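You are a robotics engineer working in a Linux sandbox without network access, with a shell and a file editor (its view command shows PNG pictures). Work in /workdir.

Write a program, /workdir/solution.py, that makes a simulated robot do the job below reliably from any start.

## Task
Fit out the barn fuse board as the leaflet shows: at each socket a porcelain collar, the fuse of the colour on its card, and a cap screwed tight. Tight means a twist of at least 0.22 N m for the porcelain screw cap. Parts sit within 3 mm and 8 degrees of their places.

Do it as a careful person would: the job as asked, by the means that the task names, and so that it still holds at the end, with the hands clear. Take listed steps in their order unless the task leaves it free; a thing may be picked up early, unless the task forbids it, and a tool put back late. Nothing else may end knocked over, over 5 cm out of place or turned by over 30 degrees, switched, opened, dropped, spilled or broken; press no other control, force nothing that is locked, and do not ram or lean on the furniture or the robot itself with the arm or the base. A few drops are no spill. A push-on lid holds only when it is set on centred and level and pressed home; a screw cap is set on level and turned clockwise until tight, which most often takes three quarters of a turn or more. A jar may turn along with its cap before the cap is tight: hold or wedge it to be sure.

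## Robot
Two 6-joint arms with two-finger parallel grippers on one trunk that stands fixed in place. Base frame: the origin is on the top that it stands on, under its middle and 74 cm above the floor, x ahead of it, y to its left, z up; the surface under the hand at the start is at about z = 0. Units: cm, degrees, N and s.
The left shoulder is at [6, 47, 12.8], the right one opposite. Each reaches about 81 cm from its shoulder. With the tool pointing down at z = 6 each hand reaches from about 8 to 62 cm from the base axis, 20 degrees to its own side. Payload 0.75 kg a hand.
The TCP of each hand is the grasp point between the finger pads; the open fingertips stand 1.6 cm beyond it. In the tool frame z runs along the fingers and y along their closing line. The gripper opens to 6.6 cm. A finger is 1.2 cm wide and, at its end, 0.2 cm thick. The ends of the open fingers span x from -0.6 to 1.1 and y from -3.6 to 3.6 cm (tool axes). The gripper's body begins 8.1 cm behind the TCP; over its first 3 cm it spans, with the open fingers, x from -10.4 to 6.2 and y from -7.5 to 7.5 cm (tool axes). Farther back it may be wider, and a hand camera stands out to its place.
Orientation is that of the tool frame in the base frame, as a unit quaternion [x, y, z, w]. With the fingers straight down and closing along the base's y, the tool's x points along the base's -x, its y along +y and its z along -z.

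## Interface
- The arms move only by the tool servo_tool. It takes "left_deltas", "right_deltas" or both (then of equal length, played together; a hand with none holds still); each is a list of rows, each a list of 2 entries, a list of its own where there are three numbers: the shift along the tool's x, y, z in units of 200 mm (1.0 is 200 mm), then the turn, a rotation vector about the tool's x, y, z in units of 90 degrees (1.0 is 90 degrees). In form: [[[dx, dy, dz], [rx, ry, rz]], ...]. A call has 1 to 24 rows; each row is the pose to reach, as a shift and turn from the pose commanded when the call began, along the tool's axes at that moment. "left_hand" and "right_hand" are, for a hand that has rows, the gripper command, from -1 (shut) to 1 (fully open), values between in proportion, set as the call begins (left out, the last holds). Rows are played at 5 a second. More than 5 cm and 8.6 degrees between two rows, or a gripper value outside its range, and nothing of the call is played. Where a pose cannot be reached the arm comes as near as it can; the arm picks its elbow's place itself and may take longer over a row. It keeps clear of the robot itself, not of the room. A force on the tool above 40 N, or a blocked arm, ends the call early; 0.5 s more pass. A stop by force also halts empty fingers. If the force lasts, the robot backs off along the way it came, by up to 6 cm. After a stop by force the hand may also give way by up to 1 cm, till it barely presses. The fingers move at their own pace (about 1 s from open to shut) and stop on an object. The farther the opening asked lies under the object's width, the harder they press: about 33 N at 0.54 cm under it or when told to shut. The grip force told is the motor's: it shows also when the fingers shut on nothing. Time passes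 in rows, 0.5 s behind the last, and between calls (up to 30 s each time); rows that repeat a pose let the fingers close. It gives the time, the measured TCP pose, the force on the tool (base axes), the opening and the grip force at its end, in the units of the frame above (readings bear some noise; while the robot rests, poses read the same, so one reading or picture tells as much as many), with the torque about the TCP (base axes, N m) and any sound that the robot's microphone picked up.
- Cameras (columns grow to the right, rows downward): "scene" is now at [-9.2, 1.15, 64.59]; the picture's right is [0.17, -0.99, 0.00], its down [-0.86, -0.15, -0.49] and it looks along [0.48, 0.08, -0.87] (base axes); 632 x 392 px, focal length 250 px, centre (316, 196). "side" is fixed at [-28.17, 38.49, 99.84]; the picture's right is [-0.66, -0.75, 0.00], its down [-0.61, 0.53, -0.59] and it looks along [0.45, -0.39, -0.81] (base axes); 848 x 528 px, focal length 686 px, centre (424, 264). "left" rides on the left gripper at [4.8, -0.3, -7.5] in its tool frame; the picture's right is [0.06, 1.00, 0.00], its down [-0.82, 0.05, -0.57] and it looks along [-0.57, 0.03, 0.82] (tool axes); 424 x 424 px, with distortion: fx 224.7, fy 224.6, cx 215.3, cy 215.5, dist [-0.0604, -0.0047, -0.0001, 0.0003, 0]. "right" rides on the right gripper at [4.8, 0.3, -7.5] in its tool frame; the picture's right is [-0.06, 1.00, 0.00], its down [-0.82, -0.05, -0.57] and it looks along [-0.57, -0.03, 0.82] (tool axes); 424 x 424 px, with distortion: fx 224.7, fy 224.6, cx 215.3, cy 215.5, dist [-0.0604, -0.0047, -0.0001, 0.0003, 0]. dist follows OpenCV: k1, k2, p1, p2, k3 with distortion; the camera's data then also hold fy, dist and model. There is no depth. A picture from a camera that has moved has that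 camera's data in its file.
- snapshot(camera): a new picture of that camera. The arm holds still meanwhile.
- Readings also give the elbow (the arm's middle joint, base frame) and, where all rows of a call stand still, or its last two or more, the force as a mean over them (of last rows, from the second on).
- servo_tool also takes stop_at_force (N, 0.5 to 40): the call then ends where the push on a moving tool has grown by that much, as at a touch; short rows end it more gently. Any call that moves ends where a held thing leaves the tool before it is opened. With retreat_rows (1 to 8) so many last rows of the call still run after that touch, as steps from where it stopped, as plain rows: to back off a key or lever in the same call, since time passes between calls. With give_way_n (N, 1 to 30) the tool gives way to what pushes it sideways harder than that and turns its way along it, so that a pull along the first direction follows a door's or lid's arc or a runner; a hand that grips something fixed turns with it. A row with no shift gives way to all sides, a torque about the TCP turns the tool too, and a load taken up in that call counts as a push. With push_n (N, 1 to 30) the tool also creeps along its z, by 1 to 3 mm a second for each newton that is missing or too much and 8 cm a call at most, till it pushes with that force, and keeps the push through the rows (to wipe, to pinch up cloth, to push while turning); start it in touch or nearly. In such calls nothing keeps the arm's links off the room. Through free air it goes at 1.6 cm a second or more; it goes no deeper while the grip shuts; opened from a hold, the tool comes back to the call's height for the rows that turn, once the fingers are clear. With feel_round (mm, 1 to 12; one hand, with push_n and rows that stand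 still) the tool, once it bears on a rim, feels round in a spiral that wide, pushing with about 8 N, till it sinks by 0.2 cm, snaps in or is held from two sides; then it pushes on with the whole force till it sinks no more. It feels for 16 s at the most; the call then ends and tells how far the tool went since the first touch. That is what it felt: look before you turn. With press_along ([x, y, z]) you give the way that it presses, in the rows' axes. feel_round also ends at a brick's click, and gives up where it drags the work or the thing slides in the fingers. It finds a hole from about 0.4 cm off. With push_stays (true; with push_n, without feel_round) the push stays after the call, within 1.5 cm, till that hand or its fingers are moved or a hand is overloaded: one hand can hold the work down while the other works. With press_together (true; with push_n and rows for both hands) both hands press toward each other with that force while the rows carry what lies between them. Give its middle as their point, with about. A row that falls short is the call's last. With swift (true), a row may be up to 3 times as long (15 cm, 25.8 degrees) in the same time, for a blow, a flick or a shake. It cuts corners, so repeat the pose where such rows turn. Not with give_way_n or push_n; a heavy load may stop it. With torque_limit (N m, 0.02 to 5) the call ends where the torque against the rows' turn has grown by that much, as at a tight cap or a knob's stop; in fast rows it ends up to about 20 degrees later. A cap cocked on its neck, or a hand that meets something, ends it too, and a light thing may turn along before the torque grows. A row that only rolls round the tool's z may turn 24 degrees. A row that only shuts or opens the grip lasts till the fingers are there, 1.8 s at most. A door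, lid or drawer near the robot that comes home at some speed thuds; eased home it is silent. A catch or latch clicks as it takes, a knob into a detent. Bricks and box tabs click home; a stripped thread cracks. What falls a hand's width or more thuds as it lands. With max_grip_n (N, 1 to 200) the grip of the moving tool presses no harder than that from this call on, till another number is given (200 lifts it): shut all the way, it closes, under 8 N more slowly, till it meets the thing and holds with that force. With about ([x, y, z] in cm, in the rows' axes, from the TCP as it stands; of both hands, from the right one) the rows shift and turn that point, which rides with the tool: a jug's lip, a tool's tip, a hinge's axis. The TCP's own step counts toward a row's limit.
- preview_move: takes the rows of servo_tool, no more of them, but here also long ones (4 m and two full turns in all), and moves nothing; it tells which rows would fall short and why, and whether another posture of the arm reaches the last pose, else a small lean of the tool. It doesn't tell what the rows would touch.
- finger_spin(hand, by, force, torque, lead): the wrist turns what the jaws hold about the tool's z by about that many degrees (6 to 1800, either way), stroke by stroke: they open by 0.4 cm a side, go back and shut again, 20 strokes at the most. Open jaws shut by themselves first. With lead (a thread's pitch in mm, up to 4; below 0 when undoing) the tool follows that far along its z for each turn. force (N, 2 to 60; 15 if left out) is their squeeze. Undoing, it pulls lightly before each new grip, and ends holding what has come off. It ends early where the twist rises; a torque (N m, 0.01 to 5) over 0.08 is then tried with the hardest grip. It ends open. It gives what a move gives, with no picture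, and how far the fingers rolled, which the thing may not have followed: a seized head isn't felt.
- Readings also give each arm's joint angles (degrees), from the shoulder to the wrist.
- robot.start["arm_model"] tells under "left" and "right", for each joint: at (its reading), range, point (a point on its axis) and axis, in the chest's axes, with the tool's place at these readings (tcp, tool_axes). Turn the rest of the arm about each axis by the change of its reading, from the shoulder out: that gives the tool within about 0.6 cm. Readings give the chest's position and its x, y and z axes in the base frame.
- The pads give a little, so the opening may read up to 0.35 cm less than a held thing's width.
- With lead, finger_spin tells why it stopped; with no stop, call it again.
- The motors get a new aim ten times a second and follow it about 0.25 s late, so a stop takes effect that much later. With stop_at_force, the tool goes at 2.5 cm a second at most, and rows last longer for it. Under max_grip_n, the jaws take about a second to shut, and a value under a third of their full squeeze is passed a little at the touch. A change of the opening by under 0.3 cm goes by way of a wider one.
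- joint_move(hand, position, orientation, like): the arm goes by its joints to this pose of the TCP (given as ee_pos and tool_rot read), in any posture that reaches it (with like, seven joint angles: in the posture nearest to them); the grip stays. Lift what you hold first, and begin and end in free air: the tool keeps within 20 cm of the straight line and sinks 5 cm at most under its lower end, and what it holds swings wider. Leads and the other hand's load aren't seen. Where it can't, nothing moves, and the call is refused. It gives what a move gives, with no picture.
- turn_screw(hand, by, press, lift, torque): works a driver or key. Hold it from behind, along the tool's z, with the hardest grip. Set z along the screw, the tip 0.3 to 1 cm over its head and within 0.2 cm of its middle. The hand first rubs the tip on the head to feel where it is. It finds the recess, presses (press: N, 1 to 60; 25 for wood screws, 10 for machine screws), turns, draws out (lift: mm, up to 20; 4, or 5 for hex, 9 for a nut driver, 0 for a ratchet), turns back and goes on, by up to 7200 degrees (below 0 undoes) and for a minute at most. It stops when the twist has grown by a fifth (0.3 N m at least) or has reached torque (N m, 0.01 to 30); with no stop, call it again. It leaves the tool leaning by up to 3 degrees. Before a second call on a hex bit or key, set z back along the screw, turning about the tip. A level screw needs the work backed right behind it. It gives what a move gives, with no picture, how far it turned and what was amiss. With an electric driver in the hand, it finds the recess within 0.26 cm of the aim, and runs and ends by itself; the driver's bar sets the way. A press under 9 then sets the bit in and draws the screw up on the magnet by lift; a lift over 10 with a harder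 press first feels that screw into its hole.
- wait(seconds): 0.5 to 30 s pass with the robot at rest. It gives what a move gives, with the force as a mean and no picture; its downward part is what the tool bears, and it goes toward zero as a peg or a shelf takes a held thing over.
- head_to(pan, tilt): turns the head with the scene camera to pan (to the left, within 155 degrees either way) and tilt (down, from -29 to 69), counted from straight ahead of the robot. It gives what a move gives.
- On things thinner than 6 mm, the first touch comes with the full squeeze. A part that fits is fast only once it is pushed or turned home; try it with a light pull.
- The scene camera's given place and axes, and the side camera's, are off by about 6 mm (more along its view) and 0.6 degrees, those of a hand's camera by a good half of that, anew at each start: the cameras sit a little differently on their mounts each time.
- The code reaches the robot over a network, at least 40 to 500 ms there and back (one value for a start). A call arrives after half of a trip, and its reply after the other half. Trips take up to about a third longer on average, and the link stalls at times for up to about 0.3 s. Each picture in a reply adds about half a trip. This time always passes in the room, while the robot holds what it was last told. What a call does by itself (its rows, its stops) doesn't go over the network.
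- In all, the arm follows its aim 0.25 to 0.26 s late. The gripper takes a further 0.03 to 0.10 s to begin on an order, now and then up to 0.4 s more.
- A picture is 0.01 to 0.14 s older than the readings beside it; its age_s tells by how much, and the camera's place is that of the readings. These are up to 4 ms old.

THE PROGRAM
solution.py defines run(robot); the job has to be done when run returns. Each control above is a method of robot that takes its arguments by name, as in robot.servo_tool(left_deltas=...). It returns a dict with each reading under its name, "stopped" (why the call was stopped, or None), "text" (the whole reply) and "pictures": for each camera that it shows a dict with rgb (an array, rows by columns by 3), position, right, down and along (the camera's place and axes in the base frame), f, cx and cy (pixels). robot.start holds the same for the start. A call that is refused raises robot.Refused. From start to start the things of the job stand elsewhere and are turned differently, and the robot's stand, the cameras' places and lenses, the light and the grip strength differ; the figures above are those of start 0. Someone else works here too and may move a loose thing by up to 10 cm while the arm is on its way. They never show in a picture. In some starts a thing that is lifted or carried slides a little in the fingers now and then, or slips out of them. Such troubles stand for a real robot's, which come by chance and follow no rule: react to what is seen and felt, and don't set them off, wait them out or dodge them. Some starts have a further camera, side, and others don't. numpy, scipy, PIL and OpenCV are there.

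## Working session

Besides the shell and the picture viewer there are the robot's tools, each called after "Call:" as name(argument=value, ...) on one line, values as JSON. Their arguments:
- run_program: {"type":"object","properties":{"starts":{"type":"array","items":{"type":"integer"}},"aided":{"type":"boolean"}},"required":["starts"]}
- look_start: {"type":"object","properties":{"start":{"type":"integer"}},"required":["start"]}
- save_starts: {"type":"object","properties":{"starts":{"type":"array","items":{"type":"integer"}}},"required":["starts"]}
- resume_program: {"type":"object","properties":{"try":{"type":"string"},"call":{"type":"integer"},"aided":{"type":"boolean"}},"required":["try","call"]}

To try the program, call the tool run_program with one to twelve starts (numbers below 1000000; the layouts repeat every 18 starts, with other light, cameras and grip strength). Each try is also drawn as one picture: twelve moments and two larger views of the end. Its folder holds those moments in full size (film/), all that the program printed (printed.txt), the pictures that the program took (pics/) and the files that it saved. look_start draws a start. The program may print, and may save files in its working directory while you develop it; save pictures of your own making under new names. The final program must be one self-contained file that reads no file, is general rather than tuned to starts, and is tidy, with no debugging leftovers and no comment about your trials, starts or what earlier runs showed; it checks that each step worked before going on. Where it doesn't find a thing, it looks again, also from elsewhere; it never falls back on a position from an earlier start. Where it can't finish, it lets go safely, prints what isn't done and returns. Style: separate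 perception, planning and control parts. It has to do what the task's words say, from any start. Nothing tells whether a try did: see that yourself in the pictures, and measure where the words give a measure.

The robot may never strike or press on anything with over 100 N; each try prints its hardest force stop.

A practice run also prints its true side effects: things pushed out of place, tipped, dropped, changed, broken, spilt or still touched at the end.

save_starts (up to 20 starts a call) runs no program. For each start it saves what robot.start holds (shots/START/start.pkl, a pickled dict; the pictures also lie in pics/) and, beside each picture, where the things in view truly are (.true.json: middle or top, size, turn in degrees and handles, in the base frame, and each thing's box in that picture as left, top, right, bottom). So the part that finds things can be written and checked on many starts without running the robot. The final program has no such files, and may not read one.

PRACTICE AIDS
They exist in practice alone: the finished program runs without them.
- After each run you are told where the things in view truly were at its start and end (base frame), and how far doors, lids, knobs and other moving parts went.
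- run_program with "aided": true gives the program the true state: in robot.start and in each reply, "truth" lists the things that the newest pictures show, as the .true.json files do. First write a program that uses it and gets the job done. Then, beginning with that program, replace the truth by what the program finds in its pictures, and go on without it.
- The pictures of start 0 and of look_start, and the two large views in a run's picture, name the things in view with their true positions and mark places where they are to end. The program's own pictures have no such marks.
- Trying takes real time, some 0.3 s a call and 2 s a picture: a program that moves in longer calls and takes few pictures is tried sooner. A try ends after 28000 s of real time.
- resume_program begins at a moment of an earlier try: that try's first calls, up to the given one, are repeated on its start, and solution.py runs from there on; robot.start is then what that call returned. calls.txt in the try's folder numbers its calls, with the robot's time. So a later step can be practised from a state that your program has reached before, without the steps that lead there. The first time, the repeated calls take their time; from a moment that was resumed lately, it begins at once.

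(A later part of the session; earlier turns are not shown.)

```bash
cd /workdir; cat src/c_perception.py
```

```text
# ---------------------------------------------------- perception: edge models

# An edge model holds points, their tangents, and the step in red, green and blue that the picture
# takes to the right of each tangent. Outlines run anticlockwise, so that step is the one outward.
Edges = namedtuple("Edges", "points tangents steps")
BRIGHTER = np.array([0.58, 0.58, 0.58])
OFF_BRASS = np.array([0.15, 0.45, 0.88])
ONTO_BRASS = np.array([0.81, 0.56, 0.15])
OFF_WOOD = np.array([-0.4, 0.9, 0.1])
OFF_COLOUR = {"green": np.array([0.85, -0.55, 0.1]), "blue": np.array([0.55, 0.3, -0.75]),
              "red": np.array([-0.55, 0.8, 0.1]), "yellow": np.array([-0.5, -0.1, 0.85]), None: BRIGHTER}


def part_lines(kind, colour):
    """A part's arcs (the half that shows, height, radius, step) and its flank (from, to, radius, step)."""
    if kind == "collar":
        return ([("far", 1.1, 2.344, -BRIGHTER), ("near", -0.05, 2.295, -BRIGHTER),
                 ("near", 1.06, 1.728, BRIGHTER), ("far", 0.8, 1.696, BRIGHTER)], (0.2, 0.9, 2.345, -BRIGHTER))
    if kind == "cap":
        return ([("far", 3.485, 1.752, -BRIGHTER), ("near", 1.39, 1.77, -BRIGHTER), ("all", 3.5, 0.479, BRIGHTER)],
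                (1.6, 3.2, 1.76, -BRIGHTER))
    off_band = OFF_COLOUR[colour]
    return ([("near", 4.18, 1.09, -off_band), ("near", 1.4, 1.085, off_band), ("all", 4.84, 0.431, off_band),
             ("near", 0.97, 1.1, -BRIGHTER)], (1.6, 4.0, 1.11, off_band))


def joined(pieces):
    return Edges(*(np.concatenate(column) for column in zip(*pieces)))


def line(start, end, count, step, inset=0.12):
    start, end = np.array(start, float), np.array(end, float)
    along = np.linspace(inset, 1 - inset, count)[:, None]
    return Edges(start + (end - start) * along, np.tile(unit(end - start), (count, 1)), np.tile(step, (count, 1)))


def arc(centre, radius, angles, step):
    outward = np.stack([np.cos(angles), np.sin(angles), 0 * angles], 1)
    return Edges(centre + radius * outward, np.cross(UP, outward), np.tile(step, (len(angles), 1)))


def rectangle(x0, x1, y0, y1, z, spacing, step):
    """The four sides, whose outward directions are -y, +x, +y and -x."""
    corners = np.array([(x0, y0, z), (x1, y0, z), (x1, y1, z), (x0, y1, z)])
    return [line(a, b, max(3, int(np.linalg.norm(b - a) / spacing)), step)
            for a, b in zip(corners, np.roll(corners, -1, 0))]


def faces(side, eye, by=0.0):
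    return np.cross(side.tangents[0], UP) @ (eye - side.points[0]) > by


def visible_angles(half, eye, radius):
    """Angles round a circle about the z axis: its near or far half as seen from the eye, or all."""
    towards = np.arctan2(eye[1], eye[0])
    near = np.arccos(min(1, radius / max(np.hypot(eye[0], eye[1]), 1e-6)))
    if half == "near":
        return towards + np.linspace(-0.88, 0.88, int(13 * near)) * near
    if half == "far":
        return towards + np.pi + np.linspace(-0.95, 0.95, 24) * (np.pi - near)
    if half == "flanks":
        return towards + np.array([near, -near] if near else [])
    return np.arange(16) * np.pi / 8


def part_edges(kind, colour, eye):
    arcs, flank = part_lines(kind, colour)
    pieces = [arc(UP * z, radius, visible_angles(half, eye, radius), step * np.sign(eye[2] - z))
              for half, z, radius, step in arcs]
    low, high, radius, step = flank
    count = int(2 + (high - low) * 4 * np.sin(angle_between(eye - UP * high, UP)))
    for angle, (z0, z1) in zip(visible_angles("flanks", eye, radius), ((low, high), (high, low))):
        x, y = radius * np.cos(angle), radius * np.sin(angle)
        pieces.append(line((x, y, z0), (x, y, z1), count, step, 0))
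    return joined(pieces)


def board_edges(eye, colours, bare, spacing=0.45):
    """Cards and socket bases, and the brass necks of the sockets that are still bare."""
    pieces = []
    for socket, (y, card) in enumerate(zip(SOCKET_Y, CARD_Y)):
        for middle, half, step in ((card, CARD_HALF, -BRIGHTER),
                                   (card + PATCH_Y, PATCH_HALF, OFF_COLOUR[colours[socket]])):
            pieces += rectangle(CARD_X - half[0], CARD_X + half[0], middle - half[1], middle + half[1],
                                PLATE_TOP, spacing, step)
        for side in rectangle(*BASE_X, y - BASE_HALF_Y, y + BASE_HALF_Y, BASE_TOP, spacing, -BRIGHTER):
            if not faces(side, eye, -0.5):
                pieces.append(side)
        if socket in bare:
            for half, z, radius, step in (("far", NECK_TOP, NECK_RADIUS, OFF_BRASS),
                                          ("near", BASE_TOP, NECK_RADIUS, OFF_BRASS),
                                          ("near", NECK_TOP, NECK_BORE, ONTO_BRASS)):
                pieces.append(arc((0, y, z), radius, visible_angles(half, eye - (0, y, 0), radius + 0.5), step))
    return joined(pieces)


def leaflet_edges():
    slope, half = rot_y(LEAFLET_LEAN) @ UP * LEAFLET_LENGTH * 0.7, np.array([0, LEAFLET_WIDTH / 2, 0])
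    return joined([line(half, -half, 24, -BRIGHTER, 0.03), line(-half, slope - half, 12, -BRIGHTER, 0.03),
                   line(slope + half, half, 12, -BRIGHTER, 0.03)])


def block_edges(eye):
    x, y = BLOCK_HALF
    low, high = (rectangle(-x, x, -y, y, z, 0.7, OFF_WOOD) for z in (0, BLOCK_TOP))
    return joined([foot if faces(foot, eye) else top for foot, top in zip(low, high)])


# One finger's outline as its hand's camera sees it, in the tool frame with the gripper shut.
FINGER_OUTLINE = [((-0.162, -0.009, 1.519), (-2.507, 0.647, -5), 24, 0.06),
                  ((0.845, -0.009, 1.522), (-0.162, -0.009, 1.519), 5, 0.25),
                  ((1.623, 1.988, -2.5), (0.845, 0.111, 1.522), 20, 0.06)]


def finger_edges(opening):
    pieces, out, mirror = [], np.array([0, opening / 2, 0]), np.array([1, -1, 1])
    for start, end, count, inset in FINGER_OUTLINE:
        pieces.append(line(start + out, end + out, count, BRIGHTER, inset))
        pieces.append(line((end + out) * mirror, (start + out) * mirror, count, BRIGHTER, inset))
    return joined(pieces)


# ------------------------------------------------ perception: fitting to pictures

Fit = namedtuple("Fit", "place support count information")


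def camera_pose(picture):
    axes = np.stack([picture["right"], picture["down"], picture["along"]], 1)
    left, _, right = np.linalg.svd(axes)
    return pose(picture["position"], left @ right)


class View:
    """A picture and the pose of the camera that took it."""

    def __init__(self, picture, place):
        self.image = picture["rgb"].astype(np.float32)
        self.focal = np.array([picture["f"], picture.get("fy", picture["f"])])
        self.centre = np.array([picture["cx"], picture["cy"]]) - 0.5
        self.distortion = np.array(picture.get("dist", np.zeros(5)))
        self.place = place
        self.clear = np.zeros(self.image.shape[:2], np.uint8)
        self.clear[4:-4, 4:-4] = 1

    @property
    def eye(self):
        return self.place[:3, 3]

    def project(self, points):
        local = (points - self.eye) @ self.place[:3, :3]
        flat = np.clip(local[..., :2] / np.maximum(local[..., 2:], 1e-3), -4, 4)
        squared = np.minimum((flat ** 2).sum(-1, keepdims=True), 3.0)
        k1, k2 = self.distortion[:2]
        return flat * (1 + k1 * squared + k2 * squared ** 2) * self.focal + self.centre

    def cells(self, pixels):
        height, width = self.clear.shape
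        rounded = np.rint(pixels).astype(int)
        return np.clip(rounded[..., 1], 0, height - 1), np.clip(rounded[..., 0], 0, width - 1)

    def shows(self, points):
        return self.clear[self.cells(self.project(points))] > 0

    def mask_out(self, points, margin=3):
        """Ignore the part of the picture that these points span."""
        hull = cv2.convexHull(np.rint(self.project(points)).astype(np.int32))
        cv2.fillConvexPoly(self.clear, hull, 0)
        cv2.polylines(self.clear, [hull], True, 0, 2 * margin)

    def hidden(self, points, solids):
        """Which points lie behind one of the solids."""
        rays = points[:, None] + unit(self.eye - points)[:, None] * (0.3 * 1.16 ** np.arange(24))[:, None]
        before = np.linalg.norm(rays - points[:, None], axis=2) < np.linalg.norm(self.eye - points, axis=1)[:, None]
        return ((distance_to(solids, rays) < -0.03) & before).any(1)

    def sample(self, pixels):
        flat = pixels.reshape(-1, pixels.shape[-2], 2).astype(np.float32)
        values = cv2.remap(self.image, flat[..., 0], flat[..., 1], cv2.INTER_LINEAR, borderMode=cv2.BORDER_REPLICATE)
        return values.reshape(*pixels.shape[:-1], 3)

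    def outline(self, points, tangents):
        """Pixels of edge points, and the edges' normals there."""
        pixels = self.project(points)
        along = unit(self.project(points + 0.01 * tangents) - pixels)
        return pixels, np.stack([-along[..., 1], along[..., 0]], -1)

    def colour_at(self, points):
        """The name of the colour that most of these points show, or None."""
        hue, saturation, _ = cv2.cvtColor(self.sample(self.project(points)[None]) / 255, cv2.COLOR_RGB2HSV)[0].T
        votes = {name: np.sum((np.abs(wrapped((hue - value) * DEG)) < 26 * DEG) * (saturation > 0.35) * saturation ** 2)
                 for name, value in HUES.items()}
        best = max(votes, key=votes.get)
        return best if votes[best] > 0.05 * len(points) else None


def sweep(view, edges, places, blur):
    """How well, from -1 to 1, the picture agrees with the edge model at each of many poses."""
    smooth = cv2.GaussianBlur(view.image, (0, 0), blur)
    slopes = np.stack(np.gradient(smooth, axis=(0, 1))[::-1], 2) * blur
    scores = []
    for chunk in np.array_split(places, 1 + len(places) * len(edges.points) // 100000):
        turns = chunk[:, :3, :3].transpose(0, 2, 1)
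        pixels, normals = view.outline(edges.points @ turns + chunk[:, None, :3, 3], edges.tangents @ turns)
        cells = view.cells(pixels)
        slope = np.einsum("knac,nc,kna->kn", slopes[cells], edges.steps, normals)
        seen = view.clear[cells]
        scores.append((seen * slope / (np.abs(slope) + 10)).sum(1) / np.maximum(seen.sum(1), 0.5 * seen.shape[1]))
    return np.concatenate(scores)


def nearest_edges(view, pixels, normals, steps, reach):
    """Offset along each normal of the strongest nearby edge, and its strength."""
    offsets = np.arange(-reach - 1.5, reach + 1.51, 0.5)
    probes = pixels[:, None] + offsets[:, None] * normals[:, None]
    sideways = (normals[:, ::-1] * [1, -1])[:, None]
    profile = np.einsum("nkc,nc->nk", sum(view.sample(probes + k * sideways) for k in (-1, 0, 1)) / 3, steps)
    slope = profile[:, 2:] - profile[:, :-2]
    before, here, after, offsets = slope[:, :-2], slope[:, 1:-1], slope[:, 2:], offsets[2:-2]
    peaks = np.where((here >= after) & (here > before), here, 0)
    best = np.arange(len(pixels)), (peaks * np.exp(-0.5 * (offsets / reach) ** 2)).argmax(1)
    bend = np.minimum(before[best] - 2 * here[best] + after[best], -1e-6)
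    return offsets[best[1]] + np.clip(0.25 * (before[best] - after[best]) / bend, -0.5, 0.5), peaks[best]


def fit_edges(view, edges_for, start, pivot, doubt, expected=None, solids=(), reaches=(5, 3, 2, 2)):
    """Refine a pose so that its edge model lies on the picture's edges.

    The pose is drawn towards the expected one; doubt is the covariance of the step about the pivot.
    """
    expected = start if expected is None else expected
    place, prior = start, np.linalg.inv(doubt)
    for reach in reaches:
        edges = edges_for(carry(inverse(place), view.eye))
        points = carry(place, edges.points)
        seen = view.shows(points)
        seen[seen] = ~view.hidden(points[seen], solids)
        if seen.sum() < 12:
            return Fit(place, 0.0, 0, np.zeros((6, 6)))
        pixels, normals = view.outline(points[seen], edges.tangents[seen] @ place[:3, :3].T)
        offsets, strength = nearest_edges(view, pixels, normals, edges.steps[seen], reach)
        targets = pixels + offsets[:, None] * normals
        for _ in range(3):
            points = carry(place, edges.points[seen])
            pixels = view.project(points)
            miss = ((targets - pixels) * normals).sum(1)
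            slide = np.stack([((view.project(points + 1e-3 * axis) - pixels) * normals).sum(1) * 1e3
                              for axis in np.eye(3)], 1)
            jacobian = np.hstack([slide, np.cross(points - pivot, slide)])
            weights = np.clip(strength / 8 - 0.5, 0, 1) / (1 + (3 * miss / reach) ** 2) * min(1, 40 / len(miss)) / 0.25
            information = jacobian.T @ (weights[:, None] * jacobian)
            pull = jacobian.T @ (weights * miss) + prior @ step_between(place, expected, pivot)
            place = nudged(place, np.linalg.solve(information + prior, pull), pivot)
    good = (np.abs(miss) < 1.2) & (strength > 7)
    return Fit(place, good.mean(), int(good.sum()), information)


def doubt_of(shift, turn, axes=np.eye(3)):
    """Covariance of a step, from standard deviations along and about the given axes."""
    frame = np.kron(np.eye(2), axes)
    return frame @ np.diag(np.r_[np.ones(3) * shift, np.ones(3) * turn] ** 2) @ frame.T


def poses_on_bench(spots):
    """Upright poses for rows of x, y and heading."""
    places = np.tile(np.eye(4), (len(spots), 1, 1))
    places[:, :3, :3] = Rotation.from_rotvec(spots[:, 2:] * UP).as_matrix()
    places[:, :2, 3] = spots[:, :2]
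    return places


def best_on_bench(view, edges, middle, reach, step, blur):
    """The best of a grid of upright poses about middle (x, y, heading), and its score."""
    spots = middle + grid(*(span(r, s) for r, s in zip(reach, step)))
    scores = sweep(view, edges, poses_on_bench(spots), blur)
    return spots[scores.argmax()], scores.max()


def find_fixture(view, edges, middle, reach):
    """Pose and score of a large thing on the bench, searched coarsely and then finely."""
    spot, _ = best_on_bench(view, edges, middle, reach, (0.8, 0.8, 4 * DEG), 2.0)
    spot, score = best_on_bench(view, edges, spot, (1, 1, 4 * DEG), (0.2, 0.2, DEG), 1.0)
    return poses_on_bench(spot[None])[0], score


def card_colours(view, board):
    patch = grid(span(0.6, 0.3), span(0.4, 0.4), [0])
    return [view.colour_at(carry(board, patch + (CARD_X, y + PATCH_Y, PLATE_TOP))) for y in CARD_Y]


def fuse_colour(view, place):
    eye = carry(inverse(place), view.eye)
    facing = np.arctan2(eye[1], eye[0]) + span(0.6, 0.3)
    points = [arc(UP * z, RADIUS["fuse"], facing, BRIGHTER).points for z in (2.0, 2.7, 3.4)]
    points.append(grid(span(0.15, 0.15), span(0.15, 0.15), [HEIGHT["fuse"]]))
    return view.colour_at(carry(place, np.concatenate(points)))


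def standing_parts(view, kind, colour, spots, solids, blur, most):
    """The best fits of an upright part near the given spots (x, y), as (score, fit), best first."""
    towards = view.eye[:2] - spots
    places = poses_on_bench(np.c_[spots, np.arctan2(towards[:, 1], towards[:, 0])])
    slants = np.rint(np.arctan2(np.linalg.norm(towards, axis=1), view.eye[2]) / (8 * DEG))
    scores, found = np.zeros(len(spots)), []
    for slant in np.unique(slants):
        eye = view.eye[2] * np.array([np.tan(max(slant, 1) * 8 * DEG), 0, 1])
        scores[slants == slant] = sweep(view, part_edges(kind, colour, eye), places[slants == slant], blur)
    while len(found) < most and scores.max(initial=0) > 0.12:
        start = places[scores.argmax()]
        fit = fit_edges(view, lambda eye: part_edges(kind, colour, eye), start, start[:3, 3],
                        doubt_of((1, 1, 0.12), 0.4 * DEG), solids=solids, reaches=(2 * blur + 1, 2, 2))
        found.append((scores.max() * fit.support, fit))
        scores[np.linalg.norm(spots - start[:2, 3], axis=1) < 2.0] = 0
    return sorted(found, key=lambda entry: -entry[0])


def fit_part(view, part, pivot, doubt, steps, solids=()):
    """Fit a part about its expected pose; if that gives little support, from the best of the steps away from it."""
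    def edges_for(eye):
        return part_edges(part.kind, part.colour, eye)

    fit = fit_edges(view, edges_for, part.place, pivot, doubt, solids=solids, reaches=(7, 4, 3, 2, 2))
    if fit.support < 0.7:
        places = np.array([nudged(part.place, step, pivot) for step in steps])
        start = places[sweep(view, edges_for(carry(inverse(part.place), view.eye)), places, 2.5).argmax()]
        other = fit_edges(view, edges_for, start, pivot, doubt, solids=solids, reaches=(7, 4, 3, 2, 2))
        fit = other if other.support > fit.support + 0.05 else fit
    seen = fit.support > 0.5 and fit.count >= 25 and (not part.colour or fuse_colour(view, fit.place) == part.colour)
    return spun_like(fit.place, part.place) if seen else None


def finger_fit(picture, mount, opening):
    """The tool's pose as its own camera sees the fingers; the camera is put at its stated mount."""
    view, edges = View(picture, mount), finger_edges(opening)
    places = np.array([pose(offset) for offset in grid(*[span(0.9, 0.15)] * 3)])
    start = places[sweep(view, edges, places, 2.5).argmax()]
    return fit_edges(view, lambda eye: edges, start, view.eye, doubt_of(1.0, 0.3 * DEG), pose(), reaches=(6, 4, 3, 2))


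def mask_hand(view, tool, opening):
    """Ignore what the fingers and their carriages cover."""
    for sign in (1, -1):
        for piece in ([(0.9, 0, 1.55), (-0.2, 0, 1.55), (-2.5, 0.6, -5), (1.7, 2.1, -2.5), (0, 4, -5)],
                      [(1.7, 0.4, -2.7), (1.7, 6, -2.7), (-2.5, 0.6, -5), (-2.5, 8, -5), (-4, 0.6, -8), (0, 6, -7)]):
            view.mask_out(carry(tool, (np.array(piece) + (0, opening / 2, 0)) * (1, sign, 1)))


def mask_part(view, part, margin=3):
    angles = np.arange(24) * np.pi / 12
    rims = [arc(UP * z, RADIUS[part.kind], angles, BRIGHTER).points for z in (0, HEIGHT[part.kind])]
    view.mask_out(carry(part.place, np.concatenate(rims)), margin)


# ------------------------------------------------- perception: what is on the bench

# The score from which a part in a wide view counts as found.
SURE_SCORE = {"cap": 0.55, "collar": 0.45, "green": 0.1, "blue": 0.18, "red": 0.38, "yellow": 0.45}


class Bench:
    """All that is known of the things on the bench."""

    def __init__(self, board, colours, leaflet, block):
        self.board, self.colours, self.leaflet, self.block = board, colours, leaflet, block
        self.loose = []
        self.fitted = [{} for _ in SOCKETS]
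        self.tight = set()

    def socket(self, index, height=0.0):
        return self.board @ pose((0, SOCKET_Y[index], height))

    def bare(self):
        return [index for index in SOCKETS if not self.fitted[index]]

    def sort_for(self, kind, socket):
        return self.colours[socket] if kind == "fuse" else kind

    def wanted(self):
        return Counter(self.sort_for(kind, socket) for socket in SOCKETS for kind in KINDS
                       if kind not in self.fitted[socket])

    def fixed_solids(self, but_socket=None):
        sockets = [index for index in SOCKETS if index != but_socket]
        solids = robot_solids() + board_solids(self.board, sockets)
        solids += [part.solid() for index in sockets for part in self.fitted[index].values()]
        if self.leaflet is not None:
            solids.append(leaflet_solid(self.leaflet))
        if self.block is not None:
            solids.append(block_solid(self.block))
        return solids

    def solids(self, but_part=None, but_socket=None):
        return self.fixed_solids(but_socket) + [part.solid() for part in self.loose if part is not but_part]


def find_board(view):
    """The board's pose and its cards' colours in a picture of the whole bench, or None."""
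    middle = np.array([35.0, 0, 0])
    board, score = find_fixture(view, board_edges(view.eye - middle, [None] * 4, (), 1.3), middle, (22, 20, 32 * DEG))
    colours = card_colours(view, board)
    return (board, colours) if score > 0.4 and None not in colours else None


def align_on_board(view, bench):
    """Shift a wide view's camera so that it sees the board where it is known to be."""
    middle = np.r_[bench.board[:2, 3], np.arctan2(bench.board[1, 0], bench.board[0, 0])]
    edges = board_edges(carry(inverse(bench.board), view.eye), bench.colours, (), 1.3)
    board, score = find_fixture(view, edges, middle, (4, 4, 0))
    if score > 0.35:
        view.place = bench.board @ inverse(board) @ view.place


def find_leaflet(view, board):
    foot, score = find_fixture(view, leaflet_edges(), board[:3, 3] * (1, 1, 0) + (22, 0, 0), (18, 26, 32 * DEG))
    return foot if score > 0.45 else None


def find_block(view, board):
    middle = board[:3, 3] * (1, 1, 0) + (-13, 8, 0)
    place, score = find_fixture(view, block_edges(view.eye - middle), middle, (12, 22, 32 * DEG))
    return place if score > 0.3 else None


def small_features(view, channel):
    """What stands out of a picture's channel in patches no wider than a fuse."""
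    size = int(3.5 * view.focal[0] / (view.eye[2] - 4)) | 1
    smooth = cv2.GaussianBlur(channel, (0, 0), size / 25)
    return cv2.morphologyEx(smooth, cv2.MORPH_TOPHAT, np.ones((size, size), np.uint8)) * view.clear


def fuse_scores(view, colour, places):
    """How much each pose looks like a fuse of this colour, by its white top and its coloured band and dot."""
    hue, saturation, value = cv2.split(cv2.cvtColor(view.image / 255, cv2.COLOR_RGB2HSV))
    likeness = np.clip(2 - np.abs(wrapped((hue - HUES[colour]) * DEG)) / (18 * DEG), 0, 1)
    tint = np.minimum(small_features(view, likeness * saturation ** 2 * np.minimum(value / 0.15, 1)) / 0.45, 1)
    white = np.minimum(small_features(view, np.log(view.image.min(2) + 40)) / 0.6, 1)
    around = arc(0, 1, np.arange(12) * np.pi / 6, UP).points
    band = np.concatenate([around * RADIUS["fuse"] + UP * z for z in (1.7, 2.6, 3.5)])
    likely = np.max([tint[view.cells(view.project(places[:, :3, 3] + places[:, :3, 2] * z))] for z in (3, 5)], 0) > 0.1
    turns, feet = places[likely, :3, :3].transpose(0, 2, 1), places[likely, None, :3, 3]

    def share(channel, points, normals):
        points = points @ turns + feet
        weights = np.maximum((unit(view.eye - points) * (normals @ turns)).sum(-1), 0)
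        return (weights * channel[view.cells(view.project(points))]).sum(1), weights.sum(1) + 1e-6

    coloured = np.add(share(tint, band, np.tile(around, (3, 1))), share(tint, [UP * HEIGHT["fuse"]], [1.5 * UP]))
    top = share(white, around * 0.85 + UP * 4.7, unit(around + 2 * UP))
    scores = np.zeros(len(places))
    scores[likely] = coloured[0] / coloured[1] * top[0] / top[1]
    return scores


def in_front_of(view, top, solids):
    """Whether the line of sight through a part's top goes on into a solid, which may pass for the part."""
    beyond = top + unit(top - view.eye) * np.arange(0, 6, 0.4)[:, None]
    return bool((distance_to(solids, beyond[beyond[:, 2] > PLATE_TOP + 0.7]) < 0).any())


def find_loose_parts(view, bench):
    """What may be parts on the bench in a wide view, as (sureness, part); from a sureness of 1 a part is taken as found."""
    solids, found = bench.fixed_solids(), []
    spots = grid(np.arange(-14, 72, 0.35), span(64, 0.35))
    spots = spots[view.shows(np.c_[spots, np.full(len(spots), 2.0)])]
    spots = spots[distance_to(solids, np.c_[spots, np.ones(len(spots))]) > 0.3]
    for kind in ("cap", "collar"):
        for score, fit in standing_parts(view, kind, None, spots, solids, 1.0, 8):
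            top = carry(fit.place, UP * HEIGHT[kind])
            if not view.hidden(top[None], solids)[0] and not in_front_of(view, top, solids):
                found.append((score / SURE_SCORE[kind], Part(kind, fit.place)))
                if score > SURE_SCORE[kind]:
                    spots = spots[np.linalg.norm(spots - fit.place[:2, 3], axis=1) > RADIUS[kind] + 0.5]
    for y in CARD_Y:
        view.mask_out(carry(bench.board, grid((-1.3, 1.3), (-1, 1), [0]) + (CARD_X, y + PATCH_Y, PLATE_TOP)), 1)
    places = poses_on_bench(np.c_[spots, np.zeros(len(spots))])
    for colour in HUES:
        scores = fuse_scores(view, colour, places)
        for _ in range(3 if len(spots) else 0):
            fuse = Part("fuse", places[scores.argmax()], colour)
            if not view.hidden(carry(fuse.place, [UP * 4.5]), solids)[0]:
                found.append((scores.max() / SURE_SCORE[colour], fuse))
            scores[np.linalg.norm(spots - fuse.place[:2, 3], axis=1) < 4] = 0
    return found


def surest_parts(found, wanted):
    """The parts to believe in among sightings, and whether all that are wanted were found for sure."""
    parts, lacking, sure = [], Counter(wanted), True
    for sureness, part in sorted(found, key=lambda entry: -entry[0]):
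        apart = all(np.linalg.norm((part.middle - other.middle)[:2]) > 0.8 * (RADIUS[part.kind] + RADIUS[other.kind]) + 0.4
                    for other in parts)
        if apart and sureness > (0.5 if lacking[part.sort] > 0 else 1.4 if part.kind != "fuse" else 3.0):
            parts.append(part)
            sure &= sureness >= 1
            lacking[part.sort] -= 1
    return parts, sure and not +lacking
```

```bash
cd /workdir; cat src/d_calibration.py src/e_planning.py src/f_control.py
```

```text
# --------------------------------------------------------------- calibration

class Calibration:
    """Learns from the hand cameras how far each arm is off its readings, and where the board is.

    The state is the board's x, y and heading, then for each arm six joint offsets, the sag of two
    wrist joints, and the step from the tool's stated pose on its camera to the true one.
    """

    ARM_DOUBT = np.r_[np.array([2, 1.5, 1.5, 4, 2, 4, 0.4, 0.4]) * DEG, [0.4] * 3, [0.3 * DEG] * 3]
    ARM_GUESS = np.r_[np.zeros(6), -0.35 * DEG, -0.25 * DEG, np.zeros(6)]
    UNMODELLED = doubt_of(0.05, 0.2 * DEG)

    def __init__(self, mounts):
        self.mounts = mounts
        self.guess = np.r_[np.zeros(3), self.ARM_GUESS, self.ARM_GUESS]
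        self.doubt = np.r_[2.0, 2.0, 3 * DEG, self.ARM_DOUBT, self.ARM_DOUBT]
        self.state = self.guess.copy()
        self.sightings = []

    def expect_board(self, board):
        self.guess[:3] = self.state[:3] = *board[:2, 3], np.arctan2(board[1, 0], board[0, 0])

    def indices(self, side):
        return 3 + len(self.ARM_GUESS) * SIDES.index(side) + np.arange(len(self.ARM_GUESS))

    def arm_state(self, side, state):
        return (self.state if state is None else state)[self.indices(side)]

    def board(self, state=None):
        x, y, heading = (self.state if state is None else state)[:3]
        return pose((x, y, 0), rot_z(heading))

    def offsets(self, side, q, state=None):
        own, links = self.arm_state(side, state), chain(side, q)
        lever = links.axes[3:5] @ np.cross(UP, links.tool[:3, 2])
        return own[:6] + np.r_[0, 0, 0, own[6:8] * lever, 0]

    def tool(self, side, q, state=None):
        return chain(side, q + self.offsets(side, q, state)).tool

    def joints(self, side, tool):
        """The readings at which the tool truly has this pose, or None if it is out of reach."""
        q = joints_for(side, tool)
        if q is None:
            return None
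        q = q - self.offsets(side, q)
        return q if np.all(q > JOINT_LOW) and np.all(q < JOINT_HIGH) else None

    def mount(self, side, state=None):
        stated = self.mounts[side]
        return inverse(nudged(pose(), self.arm_state(side, state)[8:], stated[:3, 3])) @ stated

    def camera(self, side, q, state=None):
        return self.tool(side, q, state) @ self.mount(side, state)

    def saw_fingers(self, side, fit):
        step = step_between(pose(), fit.place, self.mounts[side][:3, 3])
        noise = np.linalg.inv(fit.information + np.eye(6)) + doubt_of(0.03, 0.3 * DEG)
        self.add(side, lambda state: self.arm_state(side, state)[8:] - step, noise)

    def saw_board(self, side, q, view, fit, pivot):
        seen = inverse(view.place) @ fit.place
        in_board = carry(inverse(fit.place), pivot)

        def miss(state):
            board = self.board(state)
            return step_between(board, self.camera(side, q, state) @ seen, carry(board, in_board))

        self.add(side, miss, np.linalg.inv(fit.information + np.eye(6)) + self.UNMODELLED)

    def add(self, side, miss, noise):
        self.sightings.append({"miss": miss, "weight": np.linalg.inv(noise), "columns": np.r_[:3, self.indices(side)]})
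        early = len(self.sightings) <= 30
        for _ in range(2):
            for sighting in self.sightings if early else self.sightings[-1:]:
                self.linearise(sighting)
            self.solve()

    def linearise(self, sighting):
        value = sighting["miss"](self.state)
        slope = np.zeros((len(value), len(self.state)))
        for column in sighting["columns"]:
            slope[:, column] = (sighting["miss"](self.state + 1e-5 * np.eye(len(self.state))[column]) - value) * 1e5
        sighting.update(slope=slope, constant=value - slope @ self.state)

    def solve(self):
        for robust in (False, True, True):
            information, pull = np.diag(self.doubt ** -2.0), self.guess * self.doubt ** -2.0
            for sighting in self.sightings:
                slope, constant, weight = sighting["slope"], sighting["constant"], sighting["weight"]
                if robust:
                    miss = constant + slope @ self.state
                    weight = weight / (1 + miss @ weight @ miss / 25)
                information += slope.T @ weight @ slope
                pull -= slope.T @ weight @ constant
            self.state = np.linalg.solve(information, pull)


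# ------------------------------------------------------------------ planning

TIP = 1.6                                                   # fingertips beyond the TCP
TIP_HEIGHT = {"collar": 0.2, "fuse": 3.4, "cap": 1.85}      # how far down a part the fingertips reach
GRIP_TOP = {"collar": 1.1, "fuse": 4.6, "cap": 3.5}
OPENING = {"collar": 6.6, "fuse": 4.4, "cap": 5.5}          # on the way to a part
PITCHES = np.array([0, 12, 22, 30, 37]) * DEG
HEADINGS = np.arange(-11, 13) * 15 * DEG

Stance = namedtuple("Stance", "cost side tool")
Screwing = namedtuple("Screwing", "side axis first last")


def grip_on(kind, pitch):
    """The tool's pose in the frame of the part that it holds."""
    half = (GRIP_TOP[kind] - TIP_HEIGHT[kind]) / 2
    turn = pointing_down(0, pitch)
    pad = np.array([0.0 if kind == "cap" else 0.2, 0, TIP - half])
    height = TIP_HEIGHT[kind] + half * np.cos(pitch) + 0.6 * abs(np.sin(pitch))
    return pose(UP * height - turn @ pad, turn)


def hover_rise(kind):
    """How far above its grip the hand looks at a part."""
    return HEIGHT[kind] - TIP_HEIGHT[kind] + 1.8


class Planner:
    def __init__(self, bench, calibration):
        self.bench, self.calibration = bench, calibration

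    def clearance(self, side, path, opening, solids, held=None):
        """For each row of joint readings, the smallest gap between the arm and the solids or the bench."""
        balls = hand_balls(opening)
        if held is not None:
            balls = np.vstack([balls, part_balls(held)])
        above_bench = np.r_[balls[:, 2] < 0, np.ones(3, bool)] if held is None else True
        centres = []
        for q in path:
            links = chain(side, q + self.calibration.offsets(side, q))
            forearm = links.wrist + np.outer((0.25, 0.5, 0.75), links.elbow - links.wrist)
            centres.append(np.vstack([carry(links.tool, balls[:, :3]), forearm]))
        centres, radii = np.array(centres), np.r_[balls[:, 3], 4, 4, 4]
        gaps = np.minimum(distance_to(solids, centres), np.where(above_bench, centres[..., 2], 1e3))
        return (gaps - radii).min(1)

    def stances(self, side, tools, rise, opening, solids, facing=None):
        """Those of the tool poses that the arm can come down to from rise above, cheapest first."""
        found = []
        for tool in tools:
            path = [self.calibration.joints(side, shifted(tool, UP * z)) for z in (0, rise / 2, rise)]
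            if all(q is not None for q in path) and np.abs(path[0] - path[-1]).max() < 45 * DEG:
                found.append((tool, path))
        if not found:
            return []
        gaps = self.clearance(side, [q for _, path in found for q in path], opening, solids).reshape(-1, 3).min(1)
        stances = []
        for (tool, path), gap in zip(found, gaps):
            q = path[-1] / DEG
            cost = 2 * max(0, 1.8 - gap) ** 2 + 0.08 * max(0, 36 - q[2]) + 0.05 * max(0, 30 - q[4])
            cost += (q[3] / 70) ** 2 + (q[5] / 130) ** 4 + 0.05 * max(0, q[2] - 145)
            if facing is not None:
                cost += 0.6 * (angle_between(tool[:3, 1], facing) / (60 * DEG)) ** 2
            if gap > 0.25:
                stances.append(Stance(cost, side, tool))
        return sorted(stances, key=lambda stance: stance.cost)

    def pick_stances(self, side, part, pitch):
        tools = [pose(part.place[:3, 3], rot_z(heading)) @ grip_on(part.kind, pitch) for heading in HEADINGS]
        return self.stances(side, tools, hover_rise(part.kind), OPENING[part.kind], self.bench.solids(but_part=part))

    def socket_stances(self, side, kind, grip, socket):
        seat = self.bench.socket(socket, SEAT[kind] + 0.2)
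        tools = [seat @ pose(turn=rot_z(heading)) @ grip for heading in HEADINGS]
        rise = max(RIM[kind] - SEAT[kind] + 1.0, hover_rise(kind) - 1.0)
        return self.stances(side, tools, rise, 2 * RADIUS[kind] + 1.2, self.bench.solids(but_socket=socket),
                            self.bench.board[:3, 1])

    def spot_stances(self, side, part, grip, spot):
        tools = [pose((*spot, 0), rot_z(heading)) @ grip for heading in HEADINGS]
        return self.stances(side, tools, hover_rise(part.kind), OPENING[part.kind], self.bench.solids(but_part=part))

    def best_pick(self, part, onward):
        """The cheapest way to pick the part for which onward(side, grip) gives a stance to put it down in."""
        best = None
        for pitch in PITCHES:
            base = (pitch / (16 * DEG)) ** 2
            for side in SIDES:
                if best is None or base < best.cost:
                    picks = self.pick_stances(side, part, pitch)
                    places = onward(side, grip_on(part.kind, pitch)) if picks else []
                    if places and (best is None or base + picks[0].cost + places[0].cost < best.cost):
                        best = Stance(base + picks[0].cost + places[0].cost, side, picks[0].tool)
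        return best

    def pick_for_socket(self, part, socket):
        return self.best_pick(part, lambda side, grip: self.socket_stances(side, part.kind, grip, socket))

    def pick_for_spot(self, part, spot):
        return self.best_pick(part, lambda side, grip: self.spot_stances(side, part, grip, spot))

    def screwing(self, socket):
        """The arm, its tool's axis on the cap, and the wrist angles between which it has room to turn."""
        cap, solids = self.bench.socket(socket, SEAT["cap"]), self.bench.solids(but_socket=socket)
        sides = sorted(SIDES, key=lambda side: np.linalg.norm(cap[:2, 3] - SHOULDER[side][:2]))
        for lean, side in itertools.product(np.arange(0, 8, 1.5) * DEG, sides):
            x, y, _ = cap[:3, 3] - SHOULDER[side]
            tool = pose(carry(cap, grip_on("cap", 0)[:3, 3]), pointing_down(np.arctan2(y, x), lean))
            path = [self.calibration.joints(side, shifted(tool, UP * z)) for z in (-1.2, 0, hover_rise("cap"))]
            if all(q is not None for q in path):
                rolls = span(165 * DEG, 15 * DEG)
                gaps = self.clearance(side, [np.r_[path[0][:5], roll] for roll in rolls], OPENING["cap"], solids)
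                runs = [list(run) for clear, run in itertools.groupby(zip(rolls, gaps > 0.2), lambda x: x[1]) if clear]
                longest = max(runs, key=len, default=[])
                if len(longest) > 4:
                    return Screwing(side, tool[:3, 2], longest[0][0], longest[-1][0])
        raise Setback("neither hand can turn the cap")

    def on_cap(self, plan, cap, rise):
        """Joint readings with the wrist's axis through the cap, at the start of a stroke."""
        turn = turn_onto(-UP, plan.axis) @ pointing_down()
        tool = pose(cap.middle + UP * (grip_on("cap", 0)[2, 3] - HEIGHT["cap"] / 2 + rise), turn)
        q = joints_for(plan.side, tool)
        if q is None:
            raise Setback(f"the {plan.side} arm cannot reach the cap")
        return np.r_[(q - self.calibration.offsets(plan.side, q))[:5], plan.first]

    def free_spots(self, part, cost):
        """Spots on the bench with room for the part and the fingers, cheapest first and well apart."""
        spots = grid(np.arange(6, 56, 1.5), span(40, 1.5))
        room = distance_to(self.bench.solids(but_part=part), np.c_[spots, np.ones(len(spots))])
        costs = np.where(room > RADIUS[part.kind] + 1.8, cost(spots) + 2 * np.maximum(0, 7 - room), np.inf)
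        while np.isfinite(costs.min()):
            spot = spots[costs.argmin()]
            costs[np.linalg.norm(spots - spot, axis=1) < 4] = np.inf
            yield spot

    def relay(self, part, socket):
        """A pick and a spot on the bench from which the part can be taken on to the socket."""
        def stretch(spots):
            return np.max([np.linalg.norm(spots - SHOULDER[side][:2], axis=1) for side in SIDES], 0)

        best, standing = None, part.place
        for spot in itertools.islice(self.free_spots(part, stretch), 4):
            first = self.pick_for_spot(part, spot)
            part.place = pose((*spot, 0))
            second = first and self.pick_for_socket(part, socket)
            part.place = standing
            if second and (best is None or first.cost + second.cost < best[0].cost):
                best = first._replace(cost=first.cost + second.cost), spot
        return best

    def drawn_in(self, side, tool):
        """Joint readings for the pose, drawn in towards the shoulder as far as that needs, or None."""
        inward = unit((SHOULDER[side] - tool[:3, 3]) * (1, 1, 0))
        tries = (self.calibration.joints(side, shifted(tool, inward * draw)) for draw in range(12))
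        return next((q for q in tries if q is not None), None)

    def raised(self, side, q, height):
        tool = self.calibration.tool(side, q)
        high = self.drawn_in(side, shifted(tool, UP * (height - tool[2, 3]))) if height > tool[2, 3] else None
        return q if high is None else high

    def route(self, side, start, goal, opening, held=None):
        """Joint waypoints from start to goal over all that is in the way."""
        solids = self.bench.solids()
        end_gaps = self.clearance(side, [start, goal], opening, solids, held)
        ends = np.array([self.calibration.tool(side, q)[:3, 3] for q in (start, goal)])
        far = np.linalg.norm(ends[0, :2] - ends[1, :2]) > 4
        lowest = (HEIGHT["fuse"] + (6.5 if held else 3.5)) * far
        heights = [lowest] + [max(lowest, *ends[:, 2]) + rise for rise in (0, 2, 4, 7, 11, 16)]
        best = None
        for fold, height in itertools.product((0, 15 * DEG, 35 * DEG), heights):
            way = [start, self.raised(side, start, height), self.raised(side, goal, height), goal]
            if fold:
                way.insert(2, (way[1] + way[2]) / 2 + np.array([0, -1, 0.8, 0, 0.2, 0]) * fold)
            path = spaced_out(side, way, 1.0, 5 * DEG)
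            tools = np.array([chain(side, q).tool[:3, 3] for q in path])
            wanted = np.min([gap + 0.35 * np.linalg.norm(tools - end, axis=1) - 0.3
                             for gap, end in zip(end_gaps, tools[[0, -1]])] + [np.full(len(path), 2.2)], 0)
            spare = (self.clearance(side, path, opening, solids, held) - wanted).min()
            if spare > 0:
                return way[1:]
            if best is None or spare > best[0]:
                best = spare, way[1:]
        if best[0] < -1.2:
            raise Setback("no clear way for the arm")
        return best[1]


def part_balls(part):
    """Balls that cover a part's rims."""
    angles = np.arange(8) * np.pi / 4
    rims = [arc(UP * z, RADIUS[part.kind] - 0.4, angles, UP).points for z in (0.4, HEIGHT[part.kind] - 0.4)]
    return np.c_[carry(part.place, np.concatenate(rims)), np.full(16, 0.45)]


def spaced_out(side, waypoints, stride, turn):
    """Joint rows along the waypoints, from the first on, at most stride and turn apart."""
    rows = [waypoints[0]]
    for start, end in zip(waypoints, waypoints[1:]):
        if start is end:
            continue
        fractions = np.linspace(0, 1, 7)
        tools = [chain(side, start + (end - start) * fraction).tool for fraction in fractions]
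        steps = np.array([step_between(a, b, a[:3, 3]) for a, b in zip(tools, tools[1:])])
        effort = max(np.linalg.norm(steps[:, :3], axis=1).max() * 6 / stride,
                     np.linalg.norm(steps[:, 3:], axis=1).max() * 6 / turn, np.abs(end - start).max() / (1.5 * turn))
        count = max(1, int(np.ceil(effort)))
        rows += [start + (end - start) * k / count for k in range(1, count + 1)]
    return rows


# ------------------------------------------------------------------- control

def read_joints(reply, side):
    """Joint angles that agree best with all the rounded readings of a reply."""
    told = np.delete(reply[f"{side}_joint angles"], 2) * DEG * JOINT_SIGNS[side]
    tool = pose(reply[f"{side}_ee_pos"], Rotation.from_quat(reply[f"{side}_tool_rot"]).as_matrix())
    links = chain(side, told)
    pivots = np.array([SHOULDER[side], SHOULDER[side], links.elbow, links.wrist, links.wrist, links.wrist])
    slope = np.vstack([np.cross(links.axes, links.tool[:3, 3] - pivots).T, links.axes.T, np.eye(6)])
    miss = np.r_[step_between(links.tool, tool, links.tool[:3, 3]), np.zeros(6)]
    noise = np.r_[[0.01] * 3, [6e-4] * 9]
    return told + np.linalg.lstsq(slope / noise[:, None], miss / noise, rcond=None)[0]


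def stated_mount(start, side):
    return inverse(chain(side, read_joints(start, side)).tool) @ camera_pose(start["pictures"][side])


class Arm:
    """Moves one arm by its joints, leading each by the amount that its friction holds it back."""

    FRICTION = np.array([0.17, 0.7, 0.5, 0.17, 0.3, 0.25]) * DEG

    def __init__(self, robot, side, calibration):
        self.robot, self.side, self.calibration = robot, side, calibration
        self.take(robot.start)
        self.sent = self.q.copy()
        self.rising = np.zeros(6, bool)
        self.lead = np.array([-self.FRICTION, self.FRICTION])
        self.held = None

    def take(self, reply):
        self.reply = reply
        self.q = read_joints(reply, self.side)
        self.opening = reply[f"{self.side}_opening"]

    @property
    def tool(self):
        return self.calibration.tool(self.side, self.q)

    def rows(self, commands):
        back = inverse(chain(self.side, self.sent).tool)
        steps = [back @ chain(self.side, q).tool for q in commands]
        return [[(step[:3, 3] / 20).tolist(), (rot_vector(step[:3, :3]) / (90 * DEG)).tolist()] for step in steps]

    def play(self, rows, last, **options):
        """Play rows that end at the joint command last; tells whether they ran to their end."""
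        self.take(self.robot.servo_tool(**{f"{self.side}_deltas": rows}, **options))
        ran = not self.reply["stopped"] and "out of reach" not in self.reply["text"]
        self.sent = last if ran and last is not None else self.q.copy()
        return ran

    def send(self, commands, **options):
        chunks = [commands[first:first + 24] for first in range(0, len(commands), 24)]
        return all(self.play(self.rows(chunk), chunk[-1], **options) for chunk in chunks)

    def fingers(self, opening):
        return {f"{self.side}_hand": float(np.clip(2 * opening / FULL_OPENING - 1, -1, 1))}

    def follow(self, waypoints, stride=2.5, learn=True, **options):
        rows = spaced_out(self.side, [self.q.copy()] + list(waypoints), stride, 5.5 * DEG)[1:]
        if len(rows) > 2:
            rows.insert(-1, 0.25 * rows[-2] + 0.75 * rows[-1])
        commands, turned_at = [], self.q
        for q in rows + rows[-1:]:
            moved = np.abs(q - turned_at) > 0.04 * DEG
            self.rising = np.where(moved, q > turned_at, self.rising)
            turned_at = np.where(moved, q, turned_at)
            commands.append(q + np.where(self.rising, self.lead[1], self.lead[0]))
        if not self.send(commands, **options):
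            raise Setback(f"the {self.side} arm was stopped: {self.reply['stopped'] or 'out of reach'}")
        if learn:
            short = np.clip(rows[-1] - self.q, -0.5 * DEG, 0.5 * DEG)
            self.lead += short * np.array([np.where(self.rising, 0.3, 0.6), np.where(self.rising, 0.6, 0.3)])
            middle, half = self.lead.mean(0), (self.lead[1] - self.lead[0]) / 2
            self.lead = middle + np.outer((-1, 1), np.clip(half, 0.4 * self.FRICTION, 1.6 * self.FRICTION))

    def glide(self, tool, stride=1.0, **options):
        """Move the tool along a straight line."""
        start = self.tool
        step = step_between(start, tool, start[:3, 3])
        count = int(np.linalg.norm(step[:3]) / stride) + 1
        waypoints = [self.calibration.joints(self.side, nudged(start, step * k / count, start[:3, 3]))
                     for k in range(1, count + 1)]
        if waypoints[-1] is None:
            raise Setback(f"the {self.side} arm cannot reach there")
        self.follow([q for q in waypoints if q is not None], 1.5 * stride, **options)

    def settle(self, tool, point, across, along, tries=5):
        """Bring a point that rides with the tool to its place, within across sideways and along in height."""
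        for attempt in range(tries + 1):
            miss = step_between(self.tool, tool, carry(self.tool, point))
            if np.linalg.norm(miss[:2]) < across and abs(miss[2]) < along and np.linalg.norm(miss[3:]) < 1.2 * DEG:
                return True
            if attempt < tries:
                self.glide(tool, 0.6)
        return False

    def roll(self, angle, step, pitch=0.0, **options):
        """Turn the wrist alone, advancing by pitch for each full turn; tells whether nothing stopped it."""
        calls = int(abs(angle) / (24 * step)) + 1
        for _ in range(calls):
            turns = np.linspace(0, angle / calls, int(abs(angle) / calls / step) + 2)[1:]
            rows = [[[0, 0, float(turn * pitch / (2 * np.pi) / 20)], [0, 0, float(turn / (90 * DEG))]] for turn in turns]
            goal = chain(self.side, self.sent).tool @ pose(UP * rows[-1][0][2] * 20, rot_z(turns[-1]))
            if not self.play(rows, joints_for(self.side, goal), **options):
                return False
        return True

    @property
    def twist(self):
        """The torque with which the wrist turns clockwise, seen from behind the tool."""
        return -float(np.dot(self.reply[f"{self.side}_ft_torque"], self.tool[:3, 2]))

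    def holds(self, kind):
        return abs(self.opening - 2 * RADIUS[kind] + 0.1) < 0.4

    def grip(self, opening):
        """Set the fingers' opening, or shut them, and give them time to get there."""
        self.send([self.sent] * (4 + int(abs(opening - self.opening) * 0.6)), **self.fingers(opening))

    def picture(self):
        """A picture of the hand's camera; the arm's readings are brought up to its moment."""
        picture = self.robot.snapshot(camera=self.side)["pictures"][self.side]
        q = joints_for(self.side, camera_pose(picture) @ inverse(self.calibration.mounts[self.side]))
        if q is not None and np.abs(q - self.q).max() < 3 * DEG:
            self.q = q
        return picture

    def view(self, picture=None):
        picture = picture or self.picture()
        view = View(picture, self.calibration.camera(self.side, self.q))
        mask_hand(view, self.tool, self.opening)
        return view
```

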